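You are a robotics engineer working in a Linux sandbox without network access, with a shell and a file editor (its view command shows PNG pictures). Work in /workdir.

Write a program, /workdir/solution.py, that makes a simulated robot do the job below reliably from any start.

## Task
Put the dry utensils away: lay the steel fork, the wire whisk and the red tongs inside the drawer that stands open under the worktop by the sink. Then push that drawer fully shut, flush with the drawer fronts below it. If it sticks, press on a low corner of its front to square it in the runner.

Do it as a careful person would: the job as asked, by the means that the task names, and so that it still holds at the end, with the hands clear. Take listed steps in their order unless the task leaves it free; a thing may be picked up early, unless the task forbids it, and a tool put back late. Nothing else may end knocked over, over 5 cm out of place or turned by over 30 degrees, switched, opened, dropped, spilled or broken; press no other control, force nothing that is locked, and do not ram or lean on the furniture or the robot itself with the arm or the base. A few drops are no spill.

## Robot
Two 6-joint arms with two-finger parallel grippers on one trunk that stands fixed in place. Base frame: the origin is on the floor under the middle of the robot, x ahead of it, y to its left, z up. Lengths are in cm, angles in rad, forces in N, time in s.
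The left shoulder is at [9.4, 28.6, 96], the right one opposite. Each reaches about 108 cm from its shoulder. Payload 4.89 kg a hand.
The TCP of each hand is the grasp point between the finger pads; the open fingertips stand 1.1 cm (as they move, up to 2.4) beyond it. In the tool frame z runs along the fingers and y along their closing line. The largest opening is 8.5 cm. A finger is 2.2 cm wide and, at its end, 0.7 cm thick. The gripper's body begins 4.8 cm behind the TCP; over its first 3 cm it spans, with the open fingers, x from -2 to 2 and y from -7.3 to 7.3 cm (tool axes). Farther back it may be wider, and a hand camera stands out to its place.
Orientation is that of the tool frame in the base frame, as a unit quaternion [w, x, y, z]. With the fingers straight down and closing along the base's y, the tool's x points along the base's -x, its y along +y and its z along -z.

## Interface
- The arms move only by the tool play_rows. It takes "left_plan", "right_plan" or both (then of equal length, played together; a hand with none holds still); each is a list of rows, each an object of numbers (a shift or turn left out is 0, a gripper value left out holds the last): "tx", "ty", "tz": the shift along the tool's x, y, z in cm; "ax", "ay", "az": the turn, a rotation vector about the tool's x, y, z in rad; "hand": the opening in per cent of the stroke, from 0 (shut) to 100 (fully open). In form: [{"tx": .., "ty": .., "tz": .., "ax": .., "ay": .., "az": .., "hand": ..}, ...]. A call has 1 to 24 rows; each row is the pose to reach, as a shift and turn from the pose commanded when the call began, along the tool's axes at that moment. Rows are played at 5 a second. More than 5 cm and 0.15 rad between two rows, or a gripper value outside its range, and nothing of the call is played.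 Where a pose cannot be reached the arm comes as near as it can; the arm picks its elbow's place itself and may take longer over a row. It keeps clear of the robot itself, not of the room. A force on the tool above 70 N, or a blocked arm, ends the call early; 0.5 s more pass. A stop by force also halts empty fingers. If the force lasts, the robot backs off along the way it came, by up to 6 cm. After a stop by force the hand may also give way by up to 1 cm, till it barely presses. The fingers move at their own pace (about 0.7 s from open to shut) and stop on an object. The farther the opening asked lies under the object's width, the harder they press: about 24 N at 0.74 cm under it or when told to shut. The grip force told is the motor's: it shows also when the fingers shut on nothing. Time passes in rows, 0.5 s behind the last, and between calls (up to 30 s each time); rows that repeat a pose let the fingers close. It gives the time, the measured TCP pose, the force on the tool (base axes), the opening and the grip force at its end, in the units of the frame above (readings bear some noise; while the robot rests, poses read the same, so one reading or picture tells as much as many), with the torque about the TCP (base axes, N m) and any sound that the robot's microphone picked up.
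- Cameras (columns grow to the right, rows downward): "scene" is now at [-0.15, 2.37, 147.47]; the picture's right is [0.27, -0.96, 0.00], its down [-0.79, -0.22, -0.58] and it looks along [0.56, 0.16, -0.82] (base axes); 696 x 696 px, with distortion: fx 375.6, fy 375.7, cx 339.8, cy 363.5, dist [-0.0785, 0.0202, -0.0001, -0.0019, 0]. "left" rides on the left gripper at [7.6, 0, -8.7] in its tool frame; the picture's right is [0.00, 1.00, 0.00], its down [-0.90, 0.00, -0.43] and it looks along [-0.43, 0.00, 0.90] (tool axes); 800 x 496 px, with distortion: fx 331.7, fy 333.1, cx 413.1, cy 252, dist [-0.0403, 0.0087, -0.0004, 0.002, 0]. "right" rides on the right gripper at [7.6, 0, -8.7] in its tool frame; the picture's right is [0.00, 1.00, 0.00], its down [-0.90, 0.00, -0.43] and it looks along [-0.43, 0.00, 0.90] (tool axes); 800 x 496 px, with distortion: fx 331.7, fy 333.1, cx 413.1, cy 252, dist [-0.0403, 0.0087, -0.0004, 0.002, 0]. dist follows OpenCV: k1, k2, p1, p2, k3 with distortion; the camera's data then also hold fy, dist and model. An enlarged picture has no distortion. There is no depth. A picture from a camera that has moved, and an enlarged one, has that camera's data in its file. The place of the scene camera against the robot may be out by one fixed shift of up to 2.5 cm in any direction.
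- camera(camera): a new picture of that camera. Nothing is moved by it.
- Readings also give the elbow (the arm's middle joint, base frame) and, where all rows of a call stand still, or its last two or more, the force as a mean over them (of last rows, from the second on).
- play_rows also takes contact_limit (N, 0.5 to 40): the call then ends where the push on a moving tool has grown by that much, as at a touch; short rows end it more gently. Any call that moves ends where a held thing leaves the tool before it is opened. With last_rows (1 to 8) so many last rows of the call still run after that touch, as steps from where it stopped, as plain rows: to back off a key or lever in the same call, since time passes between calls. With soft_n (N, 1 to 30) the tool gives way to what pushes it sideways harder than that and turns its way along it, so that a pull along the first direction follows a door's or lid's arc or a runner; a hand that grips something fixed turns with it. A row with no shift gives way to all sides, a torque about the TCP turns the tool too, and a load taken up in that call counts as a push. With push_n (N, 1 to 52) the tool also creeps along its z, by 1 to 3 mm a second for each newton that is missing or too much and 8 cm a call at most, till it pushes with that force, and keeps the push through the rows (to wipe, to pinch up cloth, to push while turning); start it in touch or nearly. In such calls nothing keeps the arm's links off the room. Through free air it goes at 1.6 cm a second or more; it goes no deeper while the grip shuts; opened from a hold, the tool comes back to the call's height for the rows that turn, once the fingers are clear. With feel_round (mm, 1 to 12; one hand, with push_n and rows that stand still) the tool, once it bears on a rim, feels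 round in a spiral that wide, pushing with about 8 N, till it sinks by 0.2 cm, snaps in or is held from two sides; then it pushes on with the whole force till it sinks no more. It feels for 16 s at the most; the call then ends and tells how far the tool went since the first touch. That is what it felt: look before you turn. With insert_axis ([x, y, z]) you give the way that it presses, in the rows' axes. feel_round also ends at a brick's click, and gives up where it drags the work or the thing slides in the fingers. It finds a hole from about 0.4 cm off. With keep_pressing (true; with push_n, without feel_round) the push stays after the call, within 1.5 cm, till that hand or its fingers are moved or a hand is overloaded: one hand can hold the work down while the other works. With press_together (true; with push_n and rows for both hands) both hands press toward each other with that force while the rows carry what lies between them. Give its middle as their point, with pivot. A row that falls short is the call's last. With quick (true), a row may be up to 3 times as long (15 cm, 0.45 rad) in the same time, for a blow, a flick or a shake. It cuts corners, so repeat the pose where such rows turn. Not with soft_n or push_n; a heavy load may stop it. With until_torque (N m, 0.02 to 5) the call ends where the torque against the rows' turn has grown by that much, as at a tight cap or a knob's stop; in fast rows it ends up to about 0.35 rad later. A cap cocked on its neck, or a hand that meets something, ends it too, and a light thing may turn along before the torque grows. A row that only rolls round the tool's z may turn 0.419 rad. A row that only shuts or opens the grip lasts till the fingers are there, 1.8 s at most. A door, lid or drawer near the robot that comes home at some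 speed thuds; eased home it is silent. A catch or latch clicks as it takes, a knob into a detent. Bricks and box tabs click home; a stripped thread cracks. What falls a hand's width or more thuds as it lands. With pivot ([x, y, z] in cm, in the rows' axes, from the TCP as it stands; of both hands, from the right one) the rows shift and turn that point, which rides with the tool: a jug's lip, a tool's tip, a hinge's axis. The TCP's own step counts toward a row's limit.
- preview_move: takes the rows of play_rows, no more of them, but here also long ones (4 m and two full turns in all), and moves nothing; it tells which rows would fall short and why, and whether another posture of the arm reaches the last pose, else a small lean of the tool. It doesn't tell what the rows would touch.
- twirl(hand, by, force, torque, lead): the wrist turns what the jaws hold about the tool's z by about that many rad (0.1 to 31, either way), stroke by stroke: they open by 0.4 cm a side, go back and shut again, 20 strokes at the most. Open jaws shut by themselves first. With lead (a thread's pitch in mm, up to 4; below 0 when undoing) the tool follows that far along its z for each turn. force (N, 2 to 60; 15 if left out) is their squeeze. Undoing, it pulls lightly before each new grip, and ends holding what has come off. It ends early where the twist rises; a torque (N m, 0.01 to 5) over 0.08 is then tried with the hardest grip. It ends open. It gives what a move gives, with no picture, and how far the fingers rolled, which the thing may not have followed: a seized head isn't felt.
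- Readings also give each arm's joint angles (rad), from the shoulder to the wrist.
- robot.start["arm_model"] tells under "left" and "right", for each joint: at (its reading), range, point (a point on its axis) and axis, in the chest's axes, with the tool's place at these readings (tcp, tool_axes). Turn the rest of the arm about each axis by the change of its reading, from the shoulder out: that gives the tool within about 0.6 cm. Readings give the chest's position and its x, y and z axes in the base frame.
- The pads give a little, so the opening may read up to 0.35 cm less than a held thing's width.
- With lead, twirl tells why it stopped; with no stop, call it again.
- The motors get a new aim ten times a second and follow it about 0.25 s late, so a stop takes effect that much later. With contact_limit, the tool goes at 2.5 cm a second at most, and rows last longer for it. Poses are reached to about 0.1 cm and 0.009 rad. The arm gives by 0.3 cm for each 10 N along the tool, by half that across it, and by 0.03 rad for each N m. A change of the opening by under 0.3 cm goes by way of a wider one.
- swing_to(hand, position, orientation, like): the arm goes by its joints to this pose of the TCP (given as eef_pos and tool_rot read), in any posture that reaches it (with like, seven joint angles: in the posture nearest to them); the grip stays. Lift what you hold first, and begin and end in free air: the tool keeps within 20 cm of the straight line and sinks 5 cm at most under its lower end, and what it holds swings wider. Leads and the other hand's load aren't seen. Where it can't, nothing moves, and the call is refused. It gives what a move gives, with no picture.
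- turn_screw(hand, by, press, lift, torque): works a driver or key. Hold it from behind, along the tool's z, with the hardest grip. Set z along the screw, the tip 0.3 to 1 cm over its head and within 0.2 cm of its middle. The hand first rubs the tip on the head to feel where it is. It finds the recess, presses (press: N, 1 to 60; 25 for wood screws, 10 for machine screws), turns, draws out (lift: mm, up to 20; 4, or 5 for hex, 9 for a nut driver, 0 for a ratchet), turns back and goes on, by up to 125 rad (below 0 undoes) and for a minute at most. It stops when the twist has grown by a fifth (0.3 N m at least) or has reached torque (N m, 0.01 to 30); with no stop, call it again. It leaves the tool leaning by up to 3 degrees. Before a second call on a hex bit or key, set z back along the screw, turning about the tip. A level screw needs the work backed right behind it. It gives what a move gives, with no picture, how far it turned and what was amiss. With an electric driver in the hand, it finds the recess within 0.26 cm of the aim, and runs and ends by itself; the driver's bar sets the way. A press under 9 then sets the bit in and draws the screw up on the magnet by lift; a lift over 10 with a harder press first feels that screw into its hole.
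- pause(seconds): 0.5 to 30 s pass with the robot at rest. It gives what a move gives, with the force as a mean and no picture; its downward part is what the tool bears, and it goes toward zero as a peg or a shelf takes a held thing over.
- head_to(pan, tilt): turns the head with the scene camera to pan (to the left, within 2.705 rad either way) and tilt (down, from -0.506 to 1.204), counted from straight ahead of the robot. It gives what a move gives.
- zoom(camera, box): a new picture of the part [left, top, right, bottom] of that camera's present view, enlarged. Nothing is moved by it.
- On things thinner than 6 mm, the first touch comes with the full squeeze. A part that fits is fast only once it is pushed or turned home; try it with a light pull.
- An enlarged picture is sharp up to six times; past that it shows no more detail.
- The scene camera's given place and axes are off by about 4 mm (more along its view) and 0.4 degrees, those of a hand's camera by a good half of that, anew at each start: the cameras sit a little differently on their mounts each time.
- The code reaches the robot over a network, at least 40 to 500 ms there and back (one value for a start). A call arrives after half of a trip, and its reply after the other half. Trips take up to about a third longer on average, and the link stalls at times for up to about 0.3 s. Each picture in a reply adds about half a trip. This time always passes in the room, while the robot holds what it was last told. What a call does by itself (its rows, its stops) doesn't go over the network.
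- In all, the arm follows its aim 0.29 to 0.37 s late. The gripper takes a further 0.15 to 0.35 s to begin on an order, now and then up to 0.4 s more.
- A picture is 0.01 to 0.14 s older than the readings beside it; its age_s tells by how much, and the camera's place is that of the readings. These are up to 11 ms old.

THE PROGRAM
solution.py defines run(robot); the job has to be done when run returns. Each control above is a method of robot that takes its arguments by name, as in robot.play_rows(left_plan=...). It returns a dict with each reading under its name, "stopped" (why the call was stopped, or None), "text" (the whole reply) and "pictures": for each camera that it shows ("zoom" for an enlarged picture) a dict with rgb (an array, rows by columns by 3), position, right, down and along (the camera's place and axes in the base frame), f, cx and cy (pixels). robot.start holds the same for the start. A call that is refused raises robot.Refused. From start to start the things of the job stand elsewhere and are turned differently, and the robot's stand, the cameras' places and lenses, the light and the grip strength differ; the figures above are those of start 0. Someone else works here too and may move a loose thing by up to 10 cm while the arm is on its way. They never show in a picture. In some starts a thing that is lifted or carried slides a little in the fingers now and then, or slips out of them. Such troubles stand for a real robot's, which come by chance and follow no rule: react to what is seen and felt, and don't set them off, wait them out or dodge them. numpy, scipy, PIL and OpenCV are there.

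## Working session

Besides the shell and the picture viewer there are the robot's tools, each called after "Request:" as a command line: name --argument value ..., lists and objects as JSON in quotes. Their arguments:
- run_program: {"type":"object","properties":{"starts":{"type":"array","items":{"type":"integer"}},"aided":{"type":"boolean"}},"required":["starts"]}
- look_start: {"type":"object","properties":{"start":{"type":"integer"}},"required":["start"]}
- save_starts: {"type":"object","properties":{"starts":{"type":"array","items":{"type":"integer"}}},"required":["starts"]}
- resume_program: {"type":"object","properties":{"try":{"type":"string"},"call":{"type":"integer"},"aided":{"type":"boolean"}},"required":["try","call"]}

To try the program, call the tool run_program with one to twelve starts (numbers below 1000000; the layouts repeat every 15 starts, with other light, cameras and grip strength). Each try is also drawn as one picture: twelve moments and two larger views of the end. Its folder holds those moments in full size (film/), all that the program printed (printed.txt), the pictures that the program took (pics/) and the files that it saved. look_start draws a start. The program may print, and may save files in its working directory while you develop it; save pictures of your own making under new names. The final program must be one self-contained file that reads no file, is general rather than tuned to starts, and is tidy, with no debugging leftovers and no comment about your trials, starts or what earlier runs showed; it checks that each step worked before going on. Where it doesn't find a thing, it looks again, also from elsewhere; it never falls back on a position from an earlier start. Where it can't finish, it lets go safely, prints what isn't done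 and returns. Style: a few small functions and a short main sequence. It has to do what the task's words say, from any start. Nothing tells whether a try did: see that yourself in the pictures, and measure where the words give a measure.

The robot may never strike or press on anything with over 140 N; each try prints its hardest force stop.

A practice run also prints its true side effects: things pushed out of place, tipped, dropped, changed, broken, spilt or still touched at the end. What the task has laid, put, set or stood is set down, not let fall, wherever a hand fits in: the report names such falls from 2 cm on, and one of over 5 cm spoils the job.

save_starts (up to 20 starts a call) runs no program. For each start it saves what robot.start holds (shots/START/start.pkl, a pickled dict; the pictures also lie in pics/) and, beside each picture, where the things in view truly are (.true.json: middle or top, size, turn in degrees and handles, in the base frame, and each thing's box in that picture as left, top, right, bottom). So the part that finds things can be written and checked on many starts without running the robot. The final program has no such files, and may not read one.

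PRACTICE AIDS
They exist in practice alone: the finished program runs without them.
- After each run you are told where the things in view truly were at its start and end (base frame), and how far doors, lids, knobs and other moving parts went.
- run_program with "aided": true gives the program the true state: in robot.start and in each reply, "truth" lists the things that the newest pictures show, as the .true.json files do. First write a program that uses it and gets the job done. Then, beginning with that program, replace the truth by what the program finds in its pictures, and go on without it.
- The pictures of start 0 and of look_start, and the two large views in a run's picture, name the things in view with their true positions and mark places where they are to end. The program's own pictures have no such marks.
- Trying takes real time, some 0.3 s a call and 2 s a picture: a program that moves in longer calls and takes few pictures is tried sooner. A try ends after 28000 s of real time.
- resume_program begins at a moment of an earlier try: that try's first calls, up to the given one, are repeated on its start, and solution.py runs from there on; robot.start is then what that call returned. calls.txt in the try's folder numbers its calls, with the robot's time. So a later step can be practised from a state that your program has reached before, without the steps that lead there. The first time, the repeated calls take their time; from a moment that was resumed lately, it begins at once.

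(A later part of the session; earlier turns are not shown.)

```bash
cd /workdir; ls; ls dev; wc -l dev/main.py; sed -n 1,330p dev/main.py
```

```text
dev
pics
runs
shots
solution.py
start0
tab.py
L.pkl
R.pkl
__pycache__
core.py
data.py
ev.py
idx.pkl
kit.py
kit2.py
kit3.py
kit4.py
learn.py
lib.py
main.py
marks.py
room.py
shape.py
show.py
show2.py
sight.py
sim.py
sim2.py
skills.py
sweep.py
t1.py
t2.py
t3.py
t4.py
t5.py
tri.py
util.py
vision.py
945 dev/main.py
"""Lays the fork, the whisk and the tongs in the open drawer by the sink, then pushes it shut."""
import itertools
from dataclasses import dataclass

import cv2
import numpy as np
from numpy.lib.stride_tricks import sliding_window_view
from scipy.ndimage import maximum_filter
from scipy.spatial.transform import Rotation

# The kitchen frame has its origin on the floor under the worktop's front edge, in the middle of
# the drawer: x runs along the edge to the right, y into the cupboard, z up. Lengths are in cm.
WORKTOP, WORKTOP_UNDERSIDE, OVERHANG, WORKTOP_END = 91.0, 88.0, 4.0, 32.0
FLOOR, RIM, INNER, OUTER = 76.8, 84.4, 25.65, 26.85      # the drawer's box: heights, half widths
FRONT_LOW, FRONT_TOP, FRONT_HALF, FRONT_THICK = 73.5, 86.8, 29.8, 1.8
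BAR_HEIGHT, BAR_HALF, BAR_STAND = 80.5, 10.0, 3.8        # the drawer's handle
RACK_X, RACK_Y, RACK_HEIGHT = 21.0, 16.0, 12.5           # the dish rack: half sides, height

UPPER_ARM, FOREARM, WRIST_SIDE, WRIST_LINK, HAND_LENGTH = 42.5, 39.2, 13.3, 10.0, 24.2
ROBOT_BODY = [[-13, 16, -56, 56, 70, 80], [-5, 3, -3, 3, 80, 140], [-10, 6, -8, 8, 140, 160]]
FULL_OPENING, EMPTY_GRIP = 8.5, 0.25
FINGERS_DOWN = np.diag([-1.0, 1.0, -1.0])
UP = np.array([0.0, 0.0, 1.0])
RAISE = np.array([0.0, 0.0, 1.0, 0.0, 0.0, 0.0])

GOOD_FIT = 0.62                                          # the score from which a pattern counts as seen
VIEWPOINTS = ((0, 0), (-20, -8), (20, -8))               # where to look from, beside the place looked at


@dataclass(frozen=True)
class Utensil:
    """Sizes along the utensil's own x, which runs from its middle toward its head."""
    name: str
    profile: tuple      # (x, half width, height of the centre line)
    grip_at: float      # near the balance point
    grip_width: float   # what the fingers read when they hold it
    opening: float      # of the fingers, to take it
    roll_cost: float    # how badly it takes a hand that leans across it
    spot: tuple         # where its middle should come to lie in the drawer

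    def line(self, xs, share=1.0, beside=0.0):
        """Points on its outline, on a share of it, or beside it."""
        x, half, height = np.transpose(self.profile)
        return np.column_stack([xs, share * np.interp(xs, x, half) + beside, np.interp(xs, x, height)])

    def balls(self, places):
        """Balls [x, y, z, radius] that cover it where it lies at these places."""
        x, half, height = self.line(np.linspace(self.profile[0][0], self.profile[-1][0], 15)).T
        centres = places[..., None, :3] + x[:, None] * level(places[..., None, 3]) + np.outer(height, UP)
        return with_radii(centres, half)


FORK = Utensil('fork', ((-9.6, 0.55, 0.3), (-5, 0.5, 0.8), (1, 0.35, 1.1), (4.3, 1.2, 0.4), (7, 1.2, 0.6),
                        (9.8, 1.15, 2.0)), -1.3, 0.8, 3.2, 12.0, (-15.5, -12))
WHISK = Utensil('whisk', ((-13, 1.05, 1.05), (-2.2, 1.05, 1.8), (-1, 0.55, 1.9), (2, 1.0, 2.1), (7, 2.25, 2.45),
                          (10, 2.65, 2.65), (12.5, 2.2, 2.8), (14.3, 0.8, 2.95)), -4.0, 2.0, 4.6, 3.0, (8, -8))
TONGS = Utensil('tongs', ((-13.6, 0.8, 1.5), (-10.5, 1.0, 1.5), (13.2, 3.5, 1.5)), -1.0, 1.3, 7.0, 6.0, (7, -15.5))
UTENSILS = (FORK, WHISK, TONGS)


class Trouble(Exception):
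    """A step did not work; the text says why."""


# ---------------------------------------------------------------- geometry
# A pose of a hand is [x, y, z, lean about x, lean about y, yaw]. A place of a thing or a frame is
# [x, y, z of what it lies on, heading]. An area is [x0, x1, y0, y1, z].

def wrap(angle):
    return (angle + np.pi) % (2 * np.pi) - np.pi


def unit(v):
    return v / np.maximum(np.linalg.norm(v, axis=-1, keepdims=True), 1e-9)


def level(angle):
    """The level unit vector with this heading."""
    return np.stack([np.cos(angle), np.sin(angle), np.zeros_like(angle)], -1)


def turn(angle):
    return Rotation.from_rotvec(np.multiply.outer(angle, UP)).as_matrix()


def from_frame(frame, points):
    return points @ turn(frame[3]).T + frame[:3]


def into_frame(frame, points):
    return (points - frame[:3]) @ turn(frame[3])


def tool_axes(pose):
    return Rotation.from_rotvec(pose[..., 3:] * [1, 1, 0]).as_matrix() @ turn(pose[..., 5]) @ FINGERS_DOWN


def pose_from(position, axes):
    lean = unit(np.cross(-UP, axes[:, 2])) * np.arccos(np.clip(-axes[2, 2], -1, 1))
    upright = Rotation.from_rotvec(-lean).as_matrix() @ axes @ FINGERS_DOWN
    return np.array([*position, *lean[:2], np.arctan2(upright[1, 0], upright[0, 0])])


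def backed_off(pose, by):
    return np.concatenate([pose[..., :3] - by * tool_axes(pose)[..., 2], pose[..., 3:]], -1)


def raised_to(pose, height):
    return pose + RAISE * max(height - pose[2], 0)


def steps(start, goal, shift, rotation):
    count = max(np.linalg.norm(goal[:3] - start[:3]) / shift, np.linalg.norm(goal[3:] - start[3:]) / rotation)
    return np.linspace(start, goal, int(count) + 2)[1:]


def tip_length(opening):
    """How far the fingertips stand beyond the TCP."""
    return np.interp(opening, [0, 2, 3.5, 5, 7, 8.5], [2.35, 2.37, 2.28, 2.09, 1.63, 1.1])


def fingertips(opening):
    return np.array([[x, y * (opening / 2 + 0.7), tip_length(opening)] for x in (-1.1, 1.1) for y in (-1, 1)])


def hand_balls(opening):
    """Balls in the tool frame that cover the hand above its fingertips, the lowest two first."""
    gap = opening / 2
    finger = [(gap + 0.4, tip_length(opening) - 1.6, 0.9), (gap + 1, -1.5, 1.3), (gap + 2.2, -3.5, 1.6),
              (5.4, -6.5, 1.9)]
    return np.array([(0, side * y, z, r) for y, z, r in finger for side in (-1, 1)]
                    + [(0, 0, -z, 4.3) for z in (11, 15, 19, 23, 27)] + [(8.4, 0, -10.4, 2.2), (-4.3, 0, -10.5, 2.4)])


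def hand_outlines(opening):
    """Corners in the tool frame of the parts of the hand that its own camera sees."""
    gap, tip = opening / 2, tip_length(opening)
    pad = [(gap - 0.25, tip + 0.3), (gap + 1.1, tip + 0.3), (gap - 0.25, tip - 4.2), (gap + 1.7, tip - 4.2)]
    link = [(gap - 0.3, tip - 3.6), (gap + 2.6, tip - 3.6), (7.6, -6.2), (1.2, -7)]
    palm = [(0, -4.3), (4, -4.3), (0, -7), (4, -7)]
    return np.array([[(x, side * y, z) for x in (-1.4, 1.4) for y, z in part]
                     for side in (-1, 1) for part in (pad, link, palm)])


def with_radii(centres, radii):
    return np.concatenate([centres, np.broadcast_to(radii, centres.shape[:-1])[..., None]], -1)


def gap_to_boxes(balls, boxes, frame=np.zeros(4)):
    """Least distance of each set of balls to boxes [x0, x1, y0, y1, z0, z1] that stand in a frame."""
    points, boxes = into_frame(frame, balls[..., :3])[..., None, :], np.array(boxes, float)
    out = np.maximum(boxes[:, 0::2] - points, points - boxes[:, 1::2])
    distance = np.linalg.norm(np.maximum(out, 0), axis=-1) + np.minimum(out.max(-1), 0)
    return (distance - balls[..., 3:]).min((-1, -2))


def gap_to_balls(balls, others):
    distance = np.linalg.norm(balls[..., None, :3] - others[:, :3], axis=-1)
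    return (distance - balls[..., 3:] - others[:, 3]).min((-1, -2))


# ---------------------------------------------------------------- what things look like
# A pattern is a list of parts that must all fit. A part is an array of marks [x, y, z, direction,
# weights]; the weights ask for an edge in that direction, for any texture, and for red.

EDGE, TEXTURE, RED = np.eye(3)


def marks(weights, *lines, spacing=0.8, slant=None):
    """Marks along polylines; with slant, they ask for edges that spread from the x axis at that angle."""
    rows = []
    for line in lines:
        for a, b in zip(np.array(line), np.array(line[1:])):
            count = max(round(np.linalg.norm(b - a) / spacing), 1)
            direction = np.arctan2(*(b - a)[1::-1]) if slant is None else slant * np.sign(a[1])
            rows += [[*(a + (b - a) * (k + 0.5) / count), direction] for k in range(count)]
    return np.hstack([rows, np.tile(weights / len(rows), (len(rows), 1))])


def mirrored(part, flip=(1, -1)):
    return part * [*flip, 1, -1, 1, 1, 1]


def both_sides(*parts):
    half = np.vstack(parts) * [1, 1, 1, 1, 0.5, 0.5, 0.5]
    return np.vstack([half, mirrored(half)])


def bare_beside(thing, xs):
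    return marks(-0.3 * TEXTURE, thing.line(xs, beside=1.3), spacing=1.2)


def fork_pattern():
    line = FORK.line
    shoulder = marks(1.7 * EDGE, line([1.8, 4]), spacing=0.4, slant=np.pi / 4)
    return [both_sides(marks(1.1 * EDGE, line([-9.3, -5], 0.8)), bare_beside(FORK, [-9, -5]),
                       marks(-0.6 * EDGE, line([-12, -10.2], 0.8))),
            both_sides(marks(1.1 * EDGE, line([-4, 1.2], 0.8)), bare_beside(FORK, [-4, 1])),
            shoulder, mirrored(shoulder),
            both_sides(marks(0.7 * EDGE + 0.4 * TEXTURE, line([5.4, 7, 9.4]), line([5.4, 7, 9.4], 0.33)),
                       bare_beside(FORK, [5, 9]), marks(-0.6 * EDGE, line([10.6, 12.4], 0.6)))]


def whisk_pattern():
    line = WHISK.line
    return [both_sides(marks(1.3 * EDGE, line([-12.4, -2.8]), line([-12.4, -2.8], 0.6), spacing=1.2),
                       marks(0.4 * EDGE, [(-13.1, 0, 1.2), (-13.1, 0.6, 1.2)], [(-2, 0, 2.2), (-2, 0.5, 2.2)]),
                       bare_beside(WHISK, [-12.4, -2.8]), marks(-0.4 * EDGE, line([-15.5, -13.5]))),
            both_sides(marks(1.2 * EDGE, line([-1, 2, 4], 0.5)), bare_beside(WHISK, [-1, 2, 4])),
            both_sides(marks(2.4 * EDGE, line([1, 2, 7]), line([1, 2, 7], 0.6), slant=np.pi / 4)),
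            both_sides(marks(1.3 * EDGE, line([5, 7, 10, 12], 0.85), line([5, 7, 10, 12], 0.3)),
                       bare_beside(WHISK, [5, 7, 10, 12.5])),
            both_sides(marks(1.6 * EDGE, line([11.5, 12.5, 14], 0.9), line([11.5, 12.5, 14], 0.5), slant=-np.pi / 4))]


def tongs_pattern():
    line = TONGS.line
    arm = np.vstack([marks(RED, line([-10.6, 3.4], beside=-0.2)), marks(-0.4 * RED, line([4.2, 7.4], beside=-0.2)),
                     marks(-0.5 * RED, line([-10, 3], beside=1.7), spacing=1.5)])
    tips = both_sides(marks(RED, line([8.3, 13.2], beside=-0.2)),
                      marks(-0.5 * RED, line([8, 13], 0.2), line([14, 15.5])))
    return [arm, mirrored(arm), tips]


def drawer_pattern():
    """Seen at the height of its rim, from the middle of its face."""
    top, bar = FRONT_TOP - RIM, BAR_HEIGHT - RIM
    side = marks(EDGE, *([(x, 3, 0), (x, 20, 0)] for x in (INNER, OUTER)), spacing=2)
    front = marks(EDGE, *([(0, y, top), (FRONT_HALF, y, top)] for y in (0, FRONT_THICK)),
                  [(0, 3, 0), (INNER, 3, 0)], spacing=3)
    handle = marks(EDGE, *([(-BAR_HALF, y - BAR_STAND, bar), (BAR_HALF, y - BAR_STAND, bar)] for y in (-0.5, 0.5)),
                   spacing=2)
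    return [side, mirrored(side, (-1, 1)), front, mirrored(front, (-1, 1)), handle]


def worktop_edge_pattern():
    return [marks(EDGE, *([(x, 0, z - RIM), (x + 25, 0, z - RIM)] for z in (WORKTOP, WORKTOP_UNDERSIDE)), spacing=2)
            for x in (-25, 0)]


def rack_pattern():
    """Its upper rim."""
    x, y = RACK_X - 0.3, RACK_Y - 0.3
    side = np.vstack([marks(EDGE, [(x, 2 - y, 0), (x, y - 2, 0)], spacing=1.5),
                      marks(-0.4 * TEXTURE, [(x + 2, -y, 0), (x + 2, y, 0)], spacing=3)])
    front = marks(EDGE, [(2 - x, -y, 0), (x - 2, -y, 0)], spacing=1.5)
    back = np.vstack([mirrored(front), marks(-0.4 * TEXTURE, [(-x, y + 2.5, 0), (x, y + 2.5, 0)], spacing=3)])
    return [side, mirrored(side, (-1, 1)), front, back]


PATTERNS = {FORK: fork_pattern(), WHISK: whisk_pattern(), TONGS: tongs_pattern()}


# ---------------------------------------------------------------- finding patterns in pictures

class Picture:
    """A camera's picture, placed in the kitchen frame; outlines are of what hides parts of it."""

    def __init__(self, data, base, outlines=()):
        self.data, self.rgb = data, data['rgb']
        self.eye = from_frame(base, data['position'])
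        self.axes = turn(base[3]) @ np.column_stack([data[name] for name in ('right', 'down', 'along')])
        self.clear = np.ones(self.rgb.shape[:2], np.float32)
        for outline in outlines:
            cv2.fillConvexPoly(self.clear, cv2.convexHull(self.pixels(outline).astype(np.int32)), 0)

    def pixels(self, points):
        data, seen = self.data, (points - self.eye) @ self.axes
        x, y = np.moveaxis(np.clip(seen[..., :2] / np.maximum(seen[..., 2:], 0.1), -2, 2), -1, 0)
        k1, k2, p1, p2, k3 = data.get('dist', np.zeros(5))
        r2 = x * x + y * y
        radial = 1 + r2 * (k1 + r2 * (k2 + r2 * k3))
        x, y = x * radial + 2 * p1 * x * y + p2 * (r2 + 2 * x * x), y * radial + 2 * p2 * x * y + p1 * (r2 + 2 * y * y)
        return np.float32(np.stack([data['cx'] + data['f'] * x, data['cy'] + data.get('fy', data['f']) * y], -1))


class Layer:
    """What a picture shows just above a level surface; with steel, only slender, colourless things."""

    def __init__(self, picture, z, steel=False, in_sight=None):
        self.picture, self.z, self.in_sight = picture, z, in_sight
        self.pixels_per_cm = picture.data['f'] / (1.15 * (picture.eye[2] - z))
        self.faint, self.clear = 0.028 if steel else 0.012, picture.clear
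        tint = np.log(np.float32(picture.rgb) + 8)
        tint -= tint.mean(-1, keepdims=True)
        tint -= np.median(tint[::8, ::8], (0, 1))
        grey = cv2.cvtColor(picture.rgb, cv2.COLOR_RGB2GRAY)
        shade = np.log(np.float32(grey) + 30)
        if steel:
            shade -= np.log(np.float32(cv2.medianBlur(grey, 2 * min(int(2.7 * self.pixels_per_cm), 100) + 1)) + 30)
            self.clear = self.clear * ~maximum_filter(cv2.GaussianBlur(np.ptp(tint, axis=-1), (0, 0), 1.5) > 0.65, 7)
        down, across = np.gradient(cv2.GaussianBlur(shade, (0, 0), 0.7))
        red = np.clip((tint[..., 0] - tint[..., 1:].max(-1) - 0.5) / 0.4, 0, 1)
        self.features = np.dstack([across**2, across * down, down**2, red])

    def maps(self, features, points):
        """Over a level grid of points: edge direction (as a doubled angle), texture, red, and what is in view."""
        pixels = self.picture.pixels(points)
        uu, uv, vv, red = cv2.split(cv2.remap(features, pixels, None, cv2.INTER_LINEAR))
        clear = cv2.remap(self.clear, pixels, None, cv2.INTER_NEAREST)
        if self.in_sight:
            clear *= self.in_sight(points)
        by_y, by_x = np.gradient(pixels, axis=(0, 1))
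        u, v = np.moveaxis(by_x + 1j * by_y, -1, 0)
        total = uu * abs(u)**2 + 2 * uv * (u * v.conj()).real + vv * abs(v)**2
        texture = (uu + vv) / (uu + vv + self.faint**2)
        edge = -(uu * u * u + 2 * uv * u * v + vv * v * v) / (total + 1e-9) * texture
        return np.float32([edge.real, edge.imag, texture, red, np.ones_like(red)]) * clear

    def scores(self, pattern, xs, ys, headings):
        """How well the pattern fits, from 0 to about 1, for each heading, y and x of its origin."""
        cell, every = xs[1] - xs[0], np.vstack(pattern)
        reach = int(np.linalg.norm(every[:, :2], axis=1).max() / cell) + 2
        x, y = np.meshgrid(*(v[0] + cell * np.arange(-reach, len(v) + reach) for v in (xs, ys)))
        heights, storey = np.unique(np.round(every[:, 2] / 0.4) * 0.4, return_inverse=True)
        features = cv2.GaussianBlur(self.features, (0, 0), max(0.4 * cell * self.pixels_per_cm, 0.7))
        maps = np.array([self.maps(features, np.dstack([x, y, np.full_like(x, self.z + h)])) for h in heights])
        windows = sliding_window_view(maps, (len(ys), len(xs)), axis=(2, 3))
        in_part = np.repeat(np.eye(len(pattern)), [len(part) for part in pattern], 1)
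        share = in_part * np.maximum(every[:, 4:], 0).sum(1)
        result = []
        for heading in headings:
            column, row, _ = np.round(every[:, :3] @ turn(heading).T / cell).astype(int).T + reach
            weights = np.hstack([every[:, 4:5] * level(2 * (every[:, 3] + heading))[:, :2], every[:, 5:]])
            fit = np.tensordot(np.float32(in_part[..., None] * weights), windows[storey, :4, row, column], 2)
            in_view = np.tensordot(np.float32(share / share.sum(1)[:, None]), windows[storey, 4, row, column], 1)
            result.append(np.exp(np.log(np.clip(fit / np.maximum(in_view, 0.7), 0, 1) + 0.05).mean(0)))
        return np.array(result)

    def match(self, pattern, area, headings=(-np.pi, np.pi), cell=0.5):
```

```bash
cd /workdir; sed -n 330,660p dev/main.py
```

```text
    def match(self, pattern, area, headings=(-np.pi, np.pi), cell=0.5):
        """The score and place of the pattern's best fit within the area."""
        step = 1.5 * cell / np.linalg.norm(np.vstack(pattern)[:, :2], axis=1).max()
        xs, ys, angles = np.arange(*area[:2], cell), np.arange(*area[2:4], cell), np.arange(*headings, 1.5 * step)
        coarse = self.scores(pattern, xs, ys, angles)
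        peaks, near, fits = np.argwhere(coarse == maximum_filter(coarse, 5)), np.linspace(-2, 2, 13), []
        for k, row, column in peaks[np.argsort(-coarse[tuple(peaks.T)])[:5]]:
            x, y, angle = xs[column] + cell * near, ys[row] + cell * near, angles[k] + 0.75 * step * near[::2]
            fine = self.scores(pattern, x, y, angle)
            weight = np.maximum(fine - 0.96 * fine.max(), 0)
            angle, y, x = (np.average(v, weights=weight) for v in np.meshgrid(angle, y, x, indexing='ij'))
            fits.append((fine.max(), np.array([x, y, self.z, wrap(angle)])))
        return max(fits, key=lambda fit: fit[0])


# ---------------------------------------------------------------- the robot in the kitchen

class World:
    """The robot's newest readings and what has been seen of the kitchen, in the kitchen frame."""

    def __init__(self, robot):
        self.robot, self.readings = robot, dict(robot.start)
        self.base = np.zeros(4)     # the place of the robot's base frame
        self.face = None            # the y of the drawer's face
        self.rack = None
        self.places = {}
        self.arms = [Arm(self, 'left'), Arm(self, 'right')]

    def call(self, control, **arguments):
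        try:
            reply = getattr(self.robot, control)(**arguments)
        except self.robot.Refused as refusal:
            raise Trouble(f'{control} was refused: {refusal}') from refusal
        self.readings.update(reply)
        return reply

    def furniture(self, with_drawer):
        """Boxes to keep out of: worktop, cupboard, side wall, the back of the worktop, the tap, the drawer."""
        face = self.face
        fixed = [[-300, 300, 0, 99, WORKTOP_UNDERSIDE, WORKTOP], [-300, 300, OVERHANG, 99, 0, WORKTOP],
                 [WORKTOP_END, 300, -300, 300, 0, 300], [-300, 300, 46, 300, 0, 300], [-300, -62, 32, 99, 0, 131]]
        drawer = [[-FRONT_HALF, FRONT_HALF, face, face + FRONT_THICK, FRONT_LOW, FRONT_TOP],
                  [-BAR_HALF, BAR_HALF, face - BAR_STAND - 0.6, face, BAR_HEIGHT - 0.6, BAR_HEIGHT + 0.6],
                  [-OUTER, OUTER, face, face + 3, FLOOR, RIM], [-OUTER, OUTER, face, 9, FRONT_LOW, FLOOR],
                  [-OUTER, -INNER, face, 9, FLOOR, RIM], [INNER, OUTER, face, 9, FLOOR, RIM]]
        return fixed + drawer if with_drawer else fixed

    def in_sight(self, points, eye, but):
        """Which points on the worktop or in the drawer nothing known hides from the eye."""
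        def at_height(z):
            return points + (eye - points) * (z - points[..., 2:]) / (eye[2] - points[..., 2:])
        if points[..., 2].min() > RIM:
            shown = (at_height(WORKTOP)[..., 1] > 0.3) & (points[..., 0] < WORKTOP_END)
            for z in np.linspace(0, RACK_HEIGHT + 0.5, 4) if self.rack is not None else ():
                shown &= (abs(into_frame(self.rack, at_height(WORKTOP + z))) > [RACK_X + 0.5, RACK_Y + 0.5, 99]).any(-1)
        else:
            shown = ((at_height(WORKTOP)[..., 1] < 0) & (at_height(FRONT_TOP)[..., 1] > self.face + FRONT_THICK)
                     & (abs(at_height(RIM)[..., 0]) < INNER) & (abs(at_height(FLOOR)[..., 0]) < INNER - 1)
                     & (at_height(FLOOR)[..., 1] > self.face + 4))
        for thing, place in self.places.items():
            if thing is not but and but is not TONGS:
                x, half, _ = np.transpose(thing.profile)
                local = into_frame(place, at_height(place[2] + 1.5))
                shown &= abs(local[..., 1]) > np.interp(local[..., 0], x, half + 0.7, left=-1, right=-1)
        return shown


class Arm:
    def __init__(self, world, side):
        self.world, self.side, self.inward = world, side, 1 if side == 'right' else -1
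        self.mount = np.add(world.readings['chest position'], world.readings['arm_model'][side]['point'][0])
        self.camera, pose = Picture(world.readings['pictures'][side], world.base), self.pose()
        self.camera.eye = (self.camera.eye - pose[:3]) @ tool_axes(pose)     # from here on in the tool frame
        self.camera.axes = tool_axes(pose).T @ self.camera.axes

    @property
    def other(self):
        return next(arm for arm in self.world.arms if arm is not self)

    @property
    def opening(self):
        return self.world.readings[f'{self.side}_grip_width']

    def pose(self):
        readings, base = self.world.readings, self.world.base
        w, x, y, z = readings[f'{self.side}_tool_rot']
        axes = turn(base[3]) @ Rotation.from_quat([x, y, z, w]).as_matrix()
        return self.unwound(pose_from(from_frame(base, readings[f'{self.side}_eef_pos']), axes))

    def joints(self, pose):
        """Where the arm's joints stand for poses of the hand, and whether it can take these poses."""
        axes, mount = tool_axes(pose), from_frame(self.world.base, self.mount)
        wrist = pose[..., :3] - HAND_LENGTH * axes[..., 2]
        x, y, _ = np.moveaxis(wrist - mount, -1, 0)
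        bearing = np.arctan2(y, x) - self.inward * np.arcsin(np.minimum(WRIST_SIDE / np.hypot(x, y), 1))
        left = level(bearing + np.pi / 2)
        link = np.cross(axes[..., 2], left)
        forearm_end = wrist - WRIST_LINK * unit(link) - self.inward * WRIST_SIDE * left
        out, up = ((forearm_end - mount) * level(bearing)).sum(-1), forearm_end[..., 2] - mount[2]
        span = np.hypot(out, up)
        bend = np.arccos(np.minimum((span**2 + UPPER_ARM**2 - FOREARM**2) / (2 * span * UPPER_ARM), 1))
        rise = (np.arctan2(up, out) + bend)[..., None]
        elbow = mount + UPPER_ARM * (level(bearing) * np.cos(rise) + UP * np.sin(rise))
        twist = np.arctan2(-(link * axes[..., 1]).sum(-1), -(link * axes[..., 0]).sum(-1))
        able = ((span < UPPER_ARM + FOREARM - 0.8) & (span > 20) & (out > 3) & (np.abs(twist) < 2.92)
                & (np.linalg.norm(link, axis=-1) > 0.4))
        yaw = self.world.base[3] + wrap(bearing - self.world.base[3]) + twist
        return dict(mount=mount, elbow=elbow, forearm_end=forearm_end, wrist=wrist, link=unit(link),
                    inward=self.inward * left, yaw=yaw, span=span, able=able)

    def unwound(self, pose):
        """The same pose, with its yaw counted within the wrist's range."""
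        yaw = self.joints(pose)['yaw']
        return np.concatenate([pose[..., :5], (yaw + wrap(pose[..., 5] - yaw))[..., None]], -1)

    def balls(self, poses, in_hand):
        """Balls that cover the links, and the given balls of the tool frame, at each of the poses."""
        j = self.joints(poses)
        corner = j['forearm_end'] + WRIST_SIDE * j['inward']
        links = [(j['elbow'] + 14 * j['inward'], j['mount'] + 14 * j['inward'], 5, 7.0),
                 (j['elbow'], j['forearm_end'], 7, 5.5), (j['forearm_end'] - 2 * j['inward'], corner, 4, 5.0),
                 (corner - 2 * j['link'], j['wrist'], 3, 5.0)]
        hand = poses[:, None, :3] + in_hand[:, :3] @ tool_axes(poses).transpose(0, 2, 1)
        return np.hstack([with_radii(np.linspace(a, b, count, axis=1), radius) for a, b, count, radius in links]
                         + [with_radii(hand, in_hand[:, 3])])

    def room(self, poses, in_hand, but=None, with_drawer=True, with_other=False):
        """The clearance of arm and hand at each of the poses; far below 0 where it cannot go."""
        world, able, room = self.world, self.joints(poses)['able'], np.full(len(poses), -99.0)
        if able.any():
            balls = self.balls(poses[able], in_hand)
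            gaps = [gap_to_boxes(balls, world.furniture(with_drawer)), gap_to_boxes(balls, ROBOT_BODY, world.base) - 1]
            gaps += [gap_to_balls(balls, thing.balls(place)) + 0.5
                     for thing, place in world.places.items() if thing is not but]
            if world.rack is not None:
                gaps.append(gap_to_boxes(balls, [[-RACK_X, RACK_X, -RACK_Y, RACK_Y, 0, RACK_HEIGHT]], world.rack))
            if with_other:
                other = self.other.balls(self.other.pose()[None], hand_balls(FULL_OPENING))[0]
                gaps.append(gap_to_balls(balls, other) - 3)
            room[able] = np.min(gaps, 0)
        return room

    def route_room(self, route, in_hand, **options):
        route = self.unwound(np.array(route))
        poses = np.vstack([route[:1]] + [steps(a, b, 2.0, 0.12) for a, b in zip(route, route[1:])])
        return self.room(poses, in_hand, **options)

    def go(self, goal, shift=4.0, **options):
        """Moves in a straight line, by that shift a row; gives the reason if it was stopped."""
        goal = self.unwound(goal)
        for _ in range(8):
            now = self.pose()
            poses, axes = steps(now, goal, shift, 0.03 * shift), tool_axes(now)
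            moves = np.hstack([(poses[:, :3] - now[:3]) @ axes,
                               Rotation.from_matrix(axes.T @ tool_axes(poses)).as_rotvec()])
            rows = [dict(zip(('tx', 'ty', 'tz', 'ax', 'ay', 'az'), move.tolist())) for move in moves[:24]]
            stopped = self.world.call('play_rows', **{f'{self.side}_plan': rows}, **options)['stopped']
            if stopped or len(poses) <= 24:
                return stopped
        return 'it does not get there'

    def follow(self, *route, **options):
        for goal in route:
            stopped = self.go(goal, **options)
            if stopped or np.linalg.norm(self.pose()[:3] - goal[:3]) > 1.0:
                raise Trouble(f'the {self.side} hand was held up: {stopped or "it fell short"}')

    def grip(self, opening):
        if abs(opening - self.opening) > 0.2:
            self.world.call('play_rows', **{f'{self.side}_plan': [{'hand': float(100 * opening / FULL_OPENING)}]})

    def route_to(self, goal):
        """Poses that lead the empty hand to the goal: straight, or raised and by a detour."""
        now, goal, routes = self.pose(), self.unwound(goal), [[goal]]
        for height in (108, 118, 130):
            a, b = raised_to(now, height), raised_to(goal, height)
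            detours = [np.array([x, y, height, 0, 0, (a[5] + b[5]) / 2]) for x in (-5, -25, -50) for y in (-5, -20)]
            routes += [[a, goal], [b, goal], [a, b, goal]] + [[a, detour, b, goal] for detour in detours]
        for margin, route in itertools.product((2.5, 1.0), routes):
            room = self.route_room([now] + route, hand_balls(self.opening), with_other=True)
            if room[-1] > 0 and room.min() > max(min(margin, room[0] - 0.5, room[-1] - 0.5), -50):
                return route
        raise Trouble(f'there is no clear way for the {self.side} hand')

    def travel(self, goal):
        """Takes the other hand up and out of the way, then this one to the goal."""
        other, ahead = self.other, self.world.base[3]
        mount = from_frame(self.world.base, other.mount)
        rests = np.array([[*(mount + reach * level(bearing))[:2], 128, 0, 0, bearing] for reach in (34, 40)
                          for bearing in ahead - other.inward * np.radians(np.arange(25, -36, -10))])
        rest = rests[np.argmax(np.minimum(other.room(rests, hand_balls(FULL_OPENING)), 4))]
        if np.linalg.norm(other.pose()[:3] - rest[:3]) > 6:
            other.follow(*other.route_to(rest))
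        self.follow(*self.route_to(goal))

    def picture(self, of=None):
        """A picture by the hand's camera, enlarged to show these points if any are given."""
        pose = self.pose()
        if of is None:
            data = self.world.call('camera', camera=self.side)['pictures'][self.side]
        else:
            pixels = self.camera.pixels((of - pose[:3]) @ tool_axes(pose))
            box = np.clip([pixels.min(0) - 15, pixels.max(0) + 15], 0, self.camera.clear.shape[::-1])
            data = self.world.call('zoom', camera=self.side, box=box.astype(int).ravel().tolist())['pictures']['zoom']
        return Picture(data, self.world.base, pose[:3] + hand_outlines(self.opening) @ tool_axes(pose).T)


# ---------------------------------------------------------------- looking

def plan_view(arm, corners, viewpoint):
    """The cost and pose for a picture that shows all the corners, clear of the fingers."""
    middle, camera = corners.mean(0), arm.camera
    away = np.arctan2(*(middle - from_frame(arm.world.base, arm.mount))[1::-1])
    lean, swing, yaw, distance = np.array(list(itertools.product(
        np.radians(np.arange(-10, 61, 10)), (0, -0.7, 0.7), np.radians([90, 65, 115, 40, 0]), np.arange(34, 75, 5)))).T
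    poses = np.column_stack([np.tile(middle, (len(lean), 1)),
                             -lean[:, None] * level(away + swing + np.pi / 2)[:, :2], yaw])
    axes = tool_axes(poses)
    sight = axes @ camera.axes @ unit(np.array([0, -0.27, 1]))
    poses[:, :3] -= distance[:, None] * sight + axes @ camera.eye
    across, down = np.moveaxis(camera.pixels((corners - poses[:, None, :3]) @ axes) / camera.clear.shape[::-1], -1, 0)
    usable = ((abs(across - 0.5) < 0.46) & (down > 0.04) & (down < 0.58)).all(1) & (poses[:, 2] > WORKTOP + 18)
    usable[usable] = arm.room(poses[usable], hand_balls(FULL_OPENING)) > 3
    aside = np.linalg.norm(distance[:, None] * sight[:, :2] + viewpoint, axis=1)
    cost = np.where(usable, distance + aside + 0.1 * np.linalg.norm(poses[:, :3] - arm.pose()[:3], axis=1), np.inf)
    return cost.min(), arm, poses[cost.argmin()]


def look_over(world, area, viewpoint):
    """A picture of the area from above, by the hand that is best placed for it."""
    corners = np.array([[x, y, area[4]] for x in area[:2] for y in area[2:4]], float)
    cost, arm, pose = min((plan_view(arm, corners, viewpoint) for arm in world.arms), key=lambda view: view[0])
    if np.isinf(cost):
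        raise Trouble('no hand can look at that place')
    arm.travel(pose)
    arm.grip(FULL_OPENING)
    return arm.picture(of=corners)


def fit_drawer(world, picture, area, headings, cell):
    """Sets the kitchen frame by the drawer and the worktop's edge, if the picture shows both."""
    score, place = Layer(picture, RIM).match(drawer_pattern(), area, headings, cell)
    base = np.array([*into_frame(place, world.base[:3])[:2], 0, world.base[3] - place[3]])
    turned = Picture(picture.data, base)
    ys = np.arange(12, 46, 0.2)
    edge = Layer(turned, RIM).scores(worktop_edge_pattern(), np.array([0, 0.2]), ys, [0])[0, :, 0]
    if min(score, edge.max()) > GOOD_FIT:
        world.face = -ys[edge.argmax()]
        world.base = base + [0, world.face, 0, 0]
    return min(score, edge.max()) > GOOD_FIT


def find_drawer(world):
    """Finds the drawer roughly with the head's camera, then exactly with a hand's."""
    for arm in world.arms:
        arm.go(raised_to(arm.pose(), 120))
    pan, tilt = world.readings['head pan, tilt']
    for aside, lower in ((0, 0), (-0.4, -0.15), (0.4, -0.15), (-0.8, 0), (0.8, 0)):
        if aside:
            world.call('head_to', pan=pan + aside, tilt=tilt + lower)
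        picture = Picture(world.call('camera', camera='scene')['pictures']['scene'], world.base)
        if fit_drawer(world, picture, (15, 110, -90, 90), (-2.8, -0.35), 1.2):
            break
    else:
        raise Trouble('the open drawer was not found')
    for viewpoint in VIEWPOINTS:
        face = world.face
        picture = look_over(world, (-FRONT_HALF - 1, FRONT_HALF + 1, face - 4, 5, FRONT_TOP), viewpoint)
        if fit_drawer(world, picture, (-4, 4, face - 4, face + 4), (-0.05, 0.06), 0.4):
            return
    raise Trouble("the drawer was not found again by a hand's camera")


def find_rack(world):
    """Finds the dish rack, which hands must keep clear of and which hides things."""
    top = WORKTOP + RACK_HEIGHT - 0.3
    for viewpoint in VIEWPOINTS:
        picture = look_over(world, (-18, WORKTOP_END, 16, 56, top), viewpoint)
        score, place = Layer(picture, top).match(rack_pattern(), (-15, 20, 25, 48), (-0.4, 0.4), 0.8)
        if score > GOOD_FIT:
            world.rack = np.array([*place[:2], WORKTOP, place[3]])
            return


def spot(world, picture, thing, area=None):
    """Notes the utensil's place if the picture shows it in the area, or else near its last place."""
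    if area is None:
        x, y, z, _ = world.places[thing]
        area = (x - 12, x + 12, y - 12, y + 12, z)
    layer = Layer(picture, area[4], thing is not TONGS, lambda points: world.in_sight(points, picture.eye, thing))
    score, place = layer.match(PATTERNS[thing], area)
    if score > GOOD_FIT:
        world.places[thing] = place
    return score > GOOD_FIT


def survey(world, wanted, drawer_first=False):
    """Looks over the worktop and the drawer, from one viewpoint after another, till these utensils are seen."""
    for thing in wanted:
        world.places.pop(thing, None)
    drawer = (-INNER, INNER, world.face + 3, 3, FLOOR)
    worktop = [(-18, 30, -2, 26, WORKTOP), (-54, -4, -2, 38, WORKTOP), (-38, 14, -2, 30, WORKTOP)]
    for viewpoint, area in itertools.product(VIEWPOINTS, [drawer] + worktop if drawer_first else worktop + [drawer]):
        picture = look_over(world, area, viewpoint)
        for thing in reversed(UTENSILS):
            if thing in wanted and thing not in world.places:
                spot(world, picture, thing, area)
            elif thing in world.places and area is drawer and world.places[thing][2] == FLOOR:
                spot(world, picture, thing)
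        if all(thing in world.places for thing in wanted):
            return


# ---------------------------------------------------------------- planning a utensil's way

@dataclass
class Grasp:
    arm: Arm
    thing: Utensil
    flip: float     # 0 or pi: the hand's yaw against the utensil's heading
    pitch: float    # the hand's lean along the utensil
    roll: float     # and across it

    def pose(self, places, upright=False):
        """The hand's pose on the utensil at these places, the shut fingertips just off the surface."""
        thing, heading = self.thing, places[..., 3]
        lean = (0 if upright else self.roll) * level(heading) + self.pitch * level(heading + np.pi / 2)
        pose = np.concatenate([places[..., :3] + thing.grip_at * level(heading), lean[..., :2],
                               (heading + self.flip)[..., None]], -1)
        axes, height = tool_axes(pose), thing.line([thing.grip_at])[0, 2]
        lift = 0.25 - (axes[..., 2, :] @ fingertips(thing.grip_width).T).min(-1)
```

```bash
cd /workdir; sed -n 660,950p dev/main.py
```

```text
        lift = 0.25 - (axes[..., 2, :] @ fingertips(thing.grip_width).T).min(-1)
        return backed_off(pose + RAISE * height, ((lift - height) / -axes[..., 2, 2])[..., None])

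    def load(self):
        """Balls in the tool frame for the hand with the utensil in it."""
        pose, balls = self.pose(np.zeros(4), upright=True), self.thing.balls(np.zeros(4))
        held = with_radii((balls[:, :3] - pose[:3]) @ tool_axes(pose), balls[:, 3])
        return np.vstack([hand_balls(self.thing.grip_width), held])


def plan_laying(grasp):
    """The cost of the best place in the drawer for laying the utensil down with this grasp, and that place."""
    arm, thing, world = grasp.arm, grasp.thing, grasp.arm.world
    places = np.array([[x, y, FLOOR, heading] for x in range(-16, 17, 2) for y in np.arange(-6, world.face + 7, -1.0)
                       for heading in np.radians(np.arange(0, 360, 45))])
    poses, room, open_hand = grasp.pose(places, upright=True), np.full(len(places), 3.0), hand_balls(thing.opening - 1.2)
    for other, place in world.places.items():
        if other is not thing:
            room = np.minimum(room, gap_to_balls(thing.balls(places), other.balls(place)) + 0.5)
    for height, in_hand in [(5, grasp.load()), (11, grasp.load()), (0, open_hand[2:]), (5, open_hand), (19, open_hand)]:
        left = room > 0.3
        if left.any():
            room[left] = np.minimum(room[left], arm.room(poses[left] + RAISE * height, in_hand, but=thing))
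    cost = 0.15 * np.linalg.norm((places[:, :2] - thing.spot) * [1, 2], axis=1) + 3 / np.maximum(room, 0.1)
    cost[room <= 0.3] = np.inf
    return cost.min(), places[cost.argmin()]


def plan_carry(grasp, start, goal):
    """The clearance and poses of a low way that stays over the worktop and the drawer."""
    arm, load, best = grasp.arm, grasp.load(), (-np.inf, None)
    start, goal = arm.unwound(start), arm.unwound(goal)
    crossings = [(x, y) for y in (5, 0, -6) for x in (np.clip(start[0], -14, 14), goal[0])]
    for height, crossing, turned in itertools.product((5, 8, 12, 17), crossings, (0.5, 0, 1)):
        up, over = start + RAISE * height, raised_to(goal, start[2] + height)
        edge = np.array([*crossing, *(up + turned * (over - up))[2:]])
        route = [up, edge, over, goal + RAISE * 4] if start[2] > RIM else [up, over, goal + RAISE * 4]
        room = arm.route_room(route, load, but=grasp.thing).min()
        if room > best[0]:
            best = (room, route)
        if room > 1.2:
            break
    return best


def plan_grasp(world, thing, last=None):
    """The best way to take the utensil that lets it be carried and laid too, and its place in the drawer."""
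    place, options = world.places[thing], []
    for choice in itertools.product(world.arms, [thing], (0, np.pi), np.radians([0, 12, -12, 25, -25, 40, -40]),
                                    np.radians([0, 8, -8, 16, -16, 25, -25, 35, -35])):
        grasp = Grasp(*choice)
        pose = grasp.pose(place)
        poses = np.array([backed_off(pose, by) for by in (0.3, 4, 9, 13)] + [pose + RAISE * 6])
        room = grasp.arm.room(poses, hand_balls(thing.opening), but=thing).min()
        if room > 0.2:
            stretch = max(grasp.arm.joints(poses)['span'].max() - 78, 0)
            same = last is not None and (grasp.arm, grasp.flip) == (last.arm, last.flip)
            cost = 3 * abs(grasp.pitch) + thing.roll_cost * abs(grasp.roll) + 0.3 * stretch + 0.5 / min(room, 1.2)
            options.append((cost - same, grasp))
    best, layings = (np.inf, None, None), {}
    for cost, grasp in sorted(options, key=lambda option: option[0]):
        if cost + 1 > best[0]:
            break
        key = (grasp.arm, grasp.flip, grasp.pitch)
        if key not in layings:
            layings[key] = plan_laying(grasp)
        extra, goal = layings[key]
        if cost + extra < best[0] and plan_carry(grasp, grasp.pose(place), grasp.pose(goal, upright=True))[0] > 0.6:
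            best = (cost + extra, grasp, goal)
    if best[1] is None:
        raise Trouble(f'no hand can take the {thing.name} from where it lies to the drawer')
    return best[1:]


# ---------------------------------------------------------------- putting a utensil away

def lies_still(grasp):
    """Looks once more: does the utensil lie where the hand expects it?"""
    world, thing = grasp.arm.world, grasp.thing
    expected = world.places[thing]
    if not spot(world, grasp.arm.picture(), thing):
        raise Trouble(f'the {thing.name} is not seen where it lay')
    change = world.places[thing] - expected
    return np.linalg.norm(change[:2]) < 2 and abs(wrap(change[3])) < 0.2


def line_up(world, thing):
    """Brings a hand close over the utensil, following it if it is moved; gives the grasp and the goal."""
    grasp = None
    for _ in range(5):
        grasp, goal = plan_grasp(world, thing, grasp)
        arm = grasp.arm
        arm.travel(backed_off(grasp.pose(world.places[thing]), 13))
        arm.grip(FULL_OPENING)
        if lies_still(grasp):
            arm.grip(thing.opening)
            arm.follow(backed_off(grasp.pose(world.places[thing]), 5))
            if lies_still(grasp):
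                return grasp, goal
            arm.follow(backed_off(arm.pose(), 8))
    raise Trouble(f'the {thing.name} does not lie still')


def take(grasp):
    """Feels for the surface beside the utensil and shuts the fingers on it."""
    arm, thing = grasp.arm, grasp.thing
    place = arm.world.places[thing]
    pose = grasp.pose(place)
    arm.follow(backed_off(pose, 3.5))
    touched = arm.go(backed_off(pose, -1.6), shift=0.5, contact_limit=4)
    now = arm.pose()
    tips_height = now[2] + (fingertips(thing.opening) @ tool_axes(now)[2]).min() - place[2]
    if tips_height > 0.8:
        raise Trouble(f'a finger met something beside the {thing.name}')
    pose = pose + RAISE * (max(tips_height, -0.5) if touched else 0)
    if pose[2] < now[2] + 0.15:
        arm.follow(now + RAISE * 0.15)
        arm.grip(thing.opening - 1.5)
    arm.follow(pose)
    if not lies_still(grasp):
        raise Trouble(f'the {thing.name} has moved between the fingers')
    arm.grip(0)
    if arm.opening < EMPTY_GRIP:
        raise Trouble(f'the fingers missed the {thing.name}')


def set_down(grasp, pose):
    """Lowers the utensil till it rests; lets it go if it has come down to about this pose."""
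    arm = grasp.arm
    for limit in (5, 6):
        arm.go(pose - RAISE, shift=0.5, contact_limit=limit)
        if arm.pose()[2] < pose[2] + 0.6:
            break
    if arm.opening < EMPTY_GRIP or arm.pose()[2] > pose[2] + 2:
        raise Trouble(f'the {grasp.thing.name} did not come down in the hand')
    arm.follow(arm.pose() + RAISE * 0.1)
    arm.grip(grasp.thing.opening - 1.2)


def lay(grasp, goal):
    """Carries the utensil to its place in the drawer; if it cannot be laid there, takes it back."""
    arm, start, pose = grasp.arm, grasp.arm.pose(), grasp.pose(goal, upright=True)
    route, done = plan_carry(grasp, start, pose)[1], []
    try:
        for point in route:
            done.append(arm.pose())
            arm.follow(point, shift=2.5, **({'contact_limit': 8} if point is route[-1] else {}))
            if arm.opening < EMPTY_GRIP:
                raise Trouble(f'the {grasp.thing.name} slipped out')
        set_down(grasp, pose)
    except Trouble:
        if arm.grip(0) or arm.opening > EMPTY_GRIP:
            arm.follow(*done[:0:-1], start + RAISE * 3, shift=2.5)
            set_down(grasp, start)
        raise
    arm.world.places[grasp.thing] = goal
    arm.follow(pose + RAISE * 19)
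    arm.grip(FULL_OPENING)


def clear_hands(world):
    """Lowers whatever a hand still holds till it rests, lets it go, and lifts the hands."""
    for arm in world.arms:
        if EMPTY_GRIP < arm.opening and world.readings[f'{arm.side}_gripper_force'] > 4:
            arm.go(arm.pose() - RAISE * (arm.pose()[2] - FLOOR), shift=0.5, contact_limit=5)
            arm.grip(arm.opening + 3)
        if arm.pose()[2] < WORKTOP + 10:
            arm.grip(max(arm.opening, 3))
            arm.go(raised_to(arm.pose(), WORKTOP + 12))


def in_drawer(world, thing):
    return thing in world.places and world.places[thing][2] == FLOOR


def put_away(world, thing):
    """Lays the utensil in the drawer and sees that it lies there; after a mishap, looks for it and tries again."""
    for _ in range(6):
        if thing not in world.places:
            return
        laid = False
        try:
            grasp, goal = line_up(world, thing)
            take(grasp)
            lay(grasp, goal)
            laid = True
            if spot(world, grasp.arm.picture(), thing):
                return
        except Trouble as trouble:
            print(f'Looking again, because {trouble}.')
            clear_hands(world)
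        survey(world, [thing], drawer_first=laid)
        if laid and in_drawer(world, thing):
            return


# ---------------------------------------------------------------- shutting the drawer

def push_pose(x, y, z, lean, swing, yaw):
    """The pose in which the shut fingertips, leaning toward the cupboard, touch a front at y."""
    pose = np.array([x, y, z, *(lean * level(np.array(swing)))[:2], yaw + swing])
    tips = fingertips(0) @ tool_axes(pose).T
    pose[:3] -= [tips[:, 0].mean(), tips[:, 1].max(), tips[:, 2].mean()]
    return pose


def tips_at(arm):
    pose = arm.pose()
    return pose[1] + (fingertips(0) @ tool_axes(pose)[1]).max()


def plan_push(world, spots):
    """The arm and its poses for pushing the drawer home at one of the spots (x, z) of its front."""
    options = []
    for arm, (rank, (x, z)), first, last, swing, yaw in itertools.product(
            world.arms, enumerate(spots), (0.3, 0.55, 0.8), (0.8, 1.05), (0, -0.45, 0.45), (np.pi / 2, np.pi)):
        ys = (world.face - 3, max(world.face - 1, -10), max(world.face - 1, OVERHANG - 1.5), OVERHANG + 1)
        route = [push_pose(x, y, z, lean, swing, yaw) for y, lean in zip(ys, (first, last, last, last))]
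        route.insert(0, backed_off(route[0], 12))
        room = min(arm.route_room(route[:2], hand_balls(0)).min(),
                   arm.route_room(route[1:-1], hand_balls(0), with_drawer=False).min())
        if room > 0.3:
            options.append((0.3 * rank + abs(swing) + last + 0.1 * yaw + 2 / min(room, 2), arm, route))
    if not options:
        raise Trouble('no hand can push on that part of the drawer')
    return min(options, key=lambda option: option[0])[1:]


def touch(arm, pose):
    """Feels lightly for a front at about this pose; gives its y."""
    ahead = np.array([0, 1.0, 0, 0, 0, 0])
    arm.follow(pose - 1.5 * ahead)
    arm.go(pose + 1.5 * ahead, shift=0.2, contact_limit=3)
    y = tips_at(arm)
    arm.follow(pose - 2.5 * ahead)
    return y


def push(world, spots, force):
    """Pushes the drawer till it stops; gives how far its front then stands proud of the one below."""
    arm, route = plan_push(world, spots)
    arm.travel(route[0])
    arm.grip(0)
    arm.follow(route[1], shift=2)
    for pose, shift in zip(route[2:], (1, 1, 0.2)):
        if arm.go(pose, shift=shift, contact_limit=force):
            break
    world.face, end = min(tips_at(arm), OVERHANG), arm.pose()
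    proud = OVERHANG - world.face
    if proud < 1.2:
        below = end - RAISE * (end[2] - FRONT_LOW + 1)
        proud = -touch(arm, end) + touch(arm, below)
    arm.follow(backed_off(arm.pose(), 12))
    return proud


def shut_drawer(world):
    """Pushes beside the handle; if the drawer sticks, presses on its low corners in turn."""
    middle = [(x, z) for x in (-13, 13, -18) for z in (80, 83)]
    left, right = ([(side * x, FRONT_LOW + 2) for x in (27, 25, 22)] for side in (-1, 1))
    for spots, force in ((middle, 20), (left, 30), (right, 30), (middle, 30), (left, 40), (right, 40), (middle, 40)):
        try:
            if push(world, spots, force) < 0.25:
                return True
        except Trouble as trouble:
            print(f'Trying another push, because {trouble}.')
    return False


def run(robot):
    world, shut = World(robot), False
    try:
        find_drawer(world)
        find_rack(world)
        survey(world, UTENSILS)
        for thing in UTENSILS:
            put_away(world, thing)
        if all(in_drawer(world, thing) for thing in UTENSILS):
            shut = shut_drawer(world)
    except Trouble as trouble:
        print(f'Stopped, because {trouble}.')
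        clear_hands(world)
    for thing in UTENSILS:
        if not in_drawer(world, thing):
            print(f'Not done: the {thing.name} is not in the drawer.')
    print('The drawer is shut.' if shut else 'Not done: the drawer is not shut.')
```

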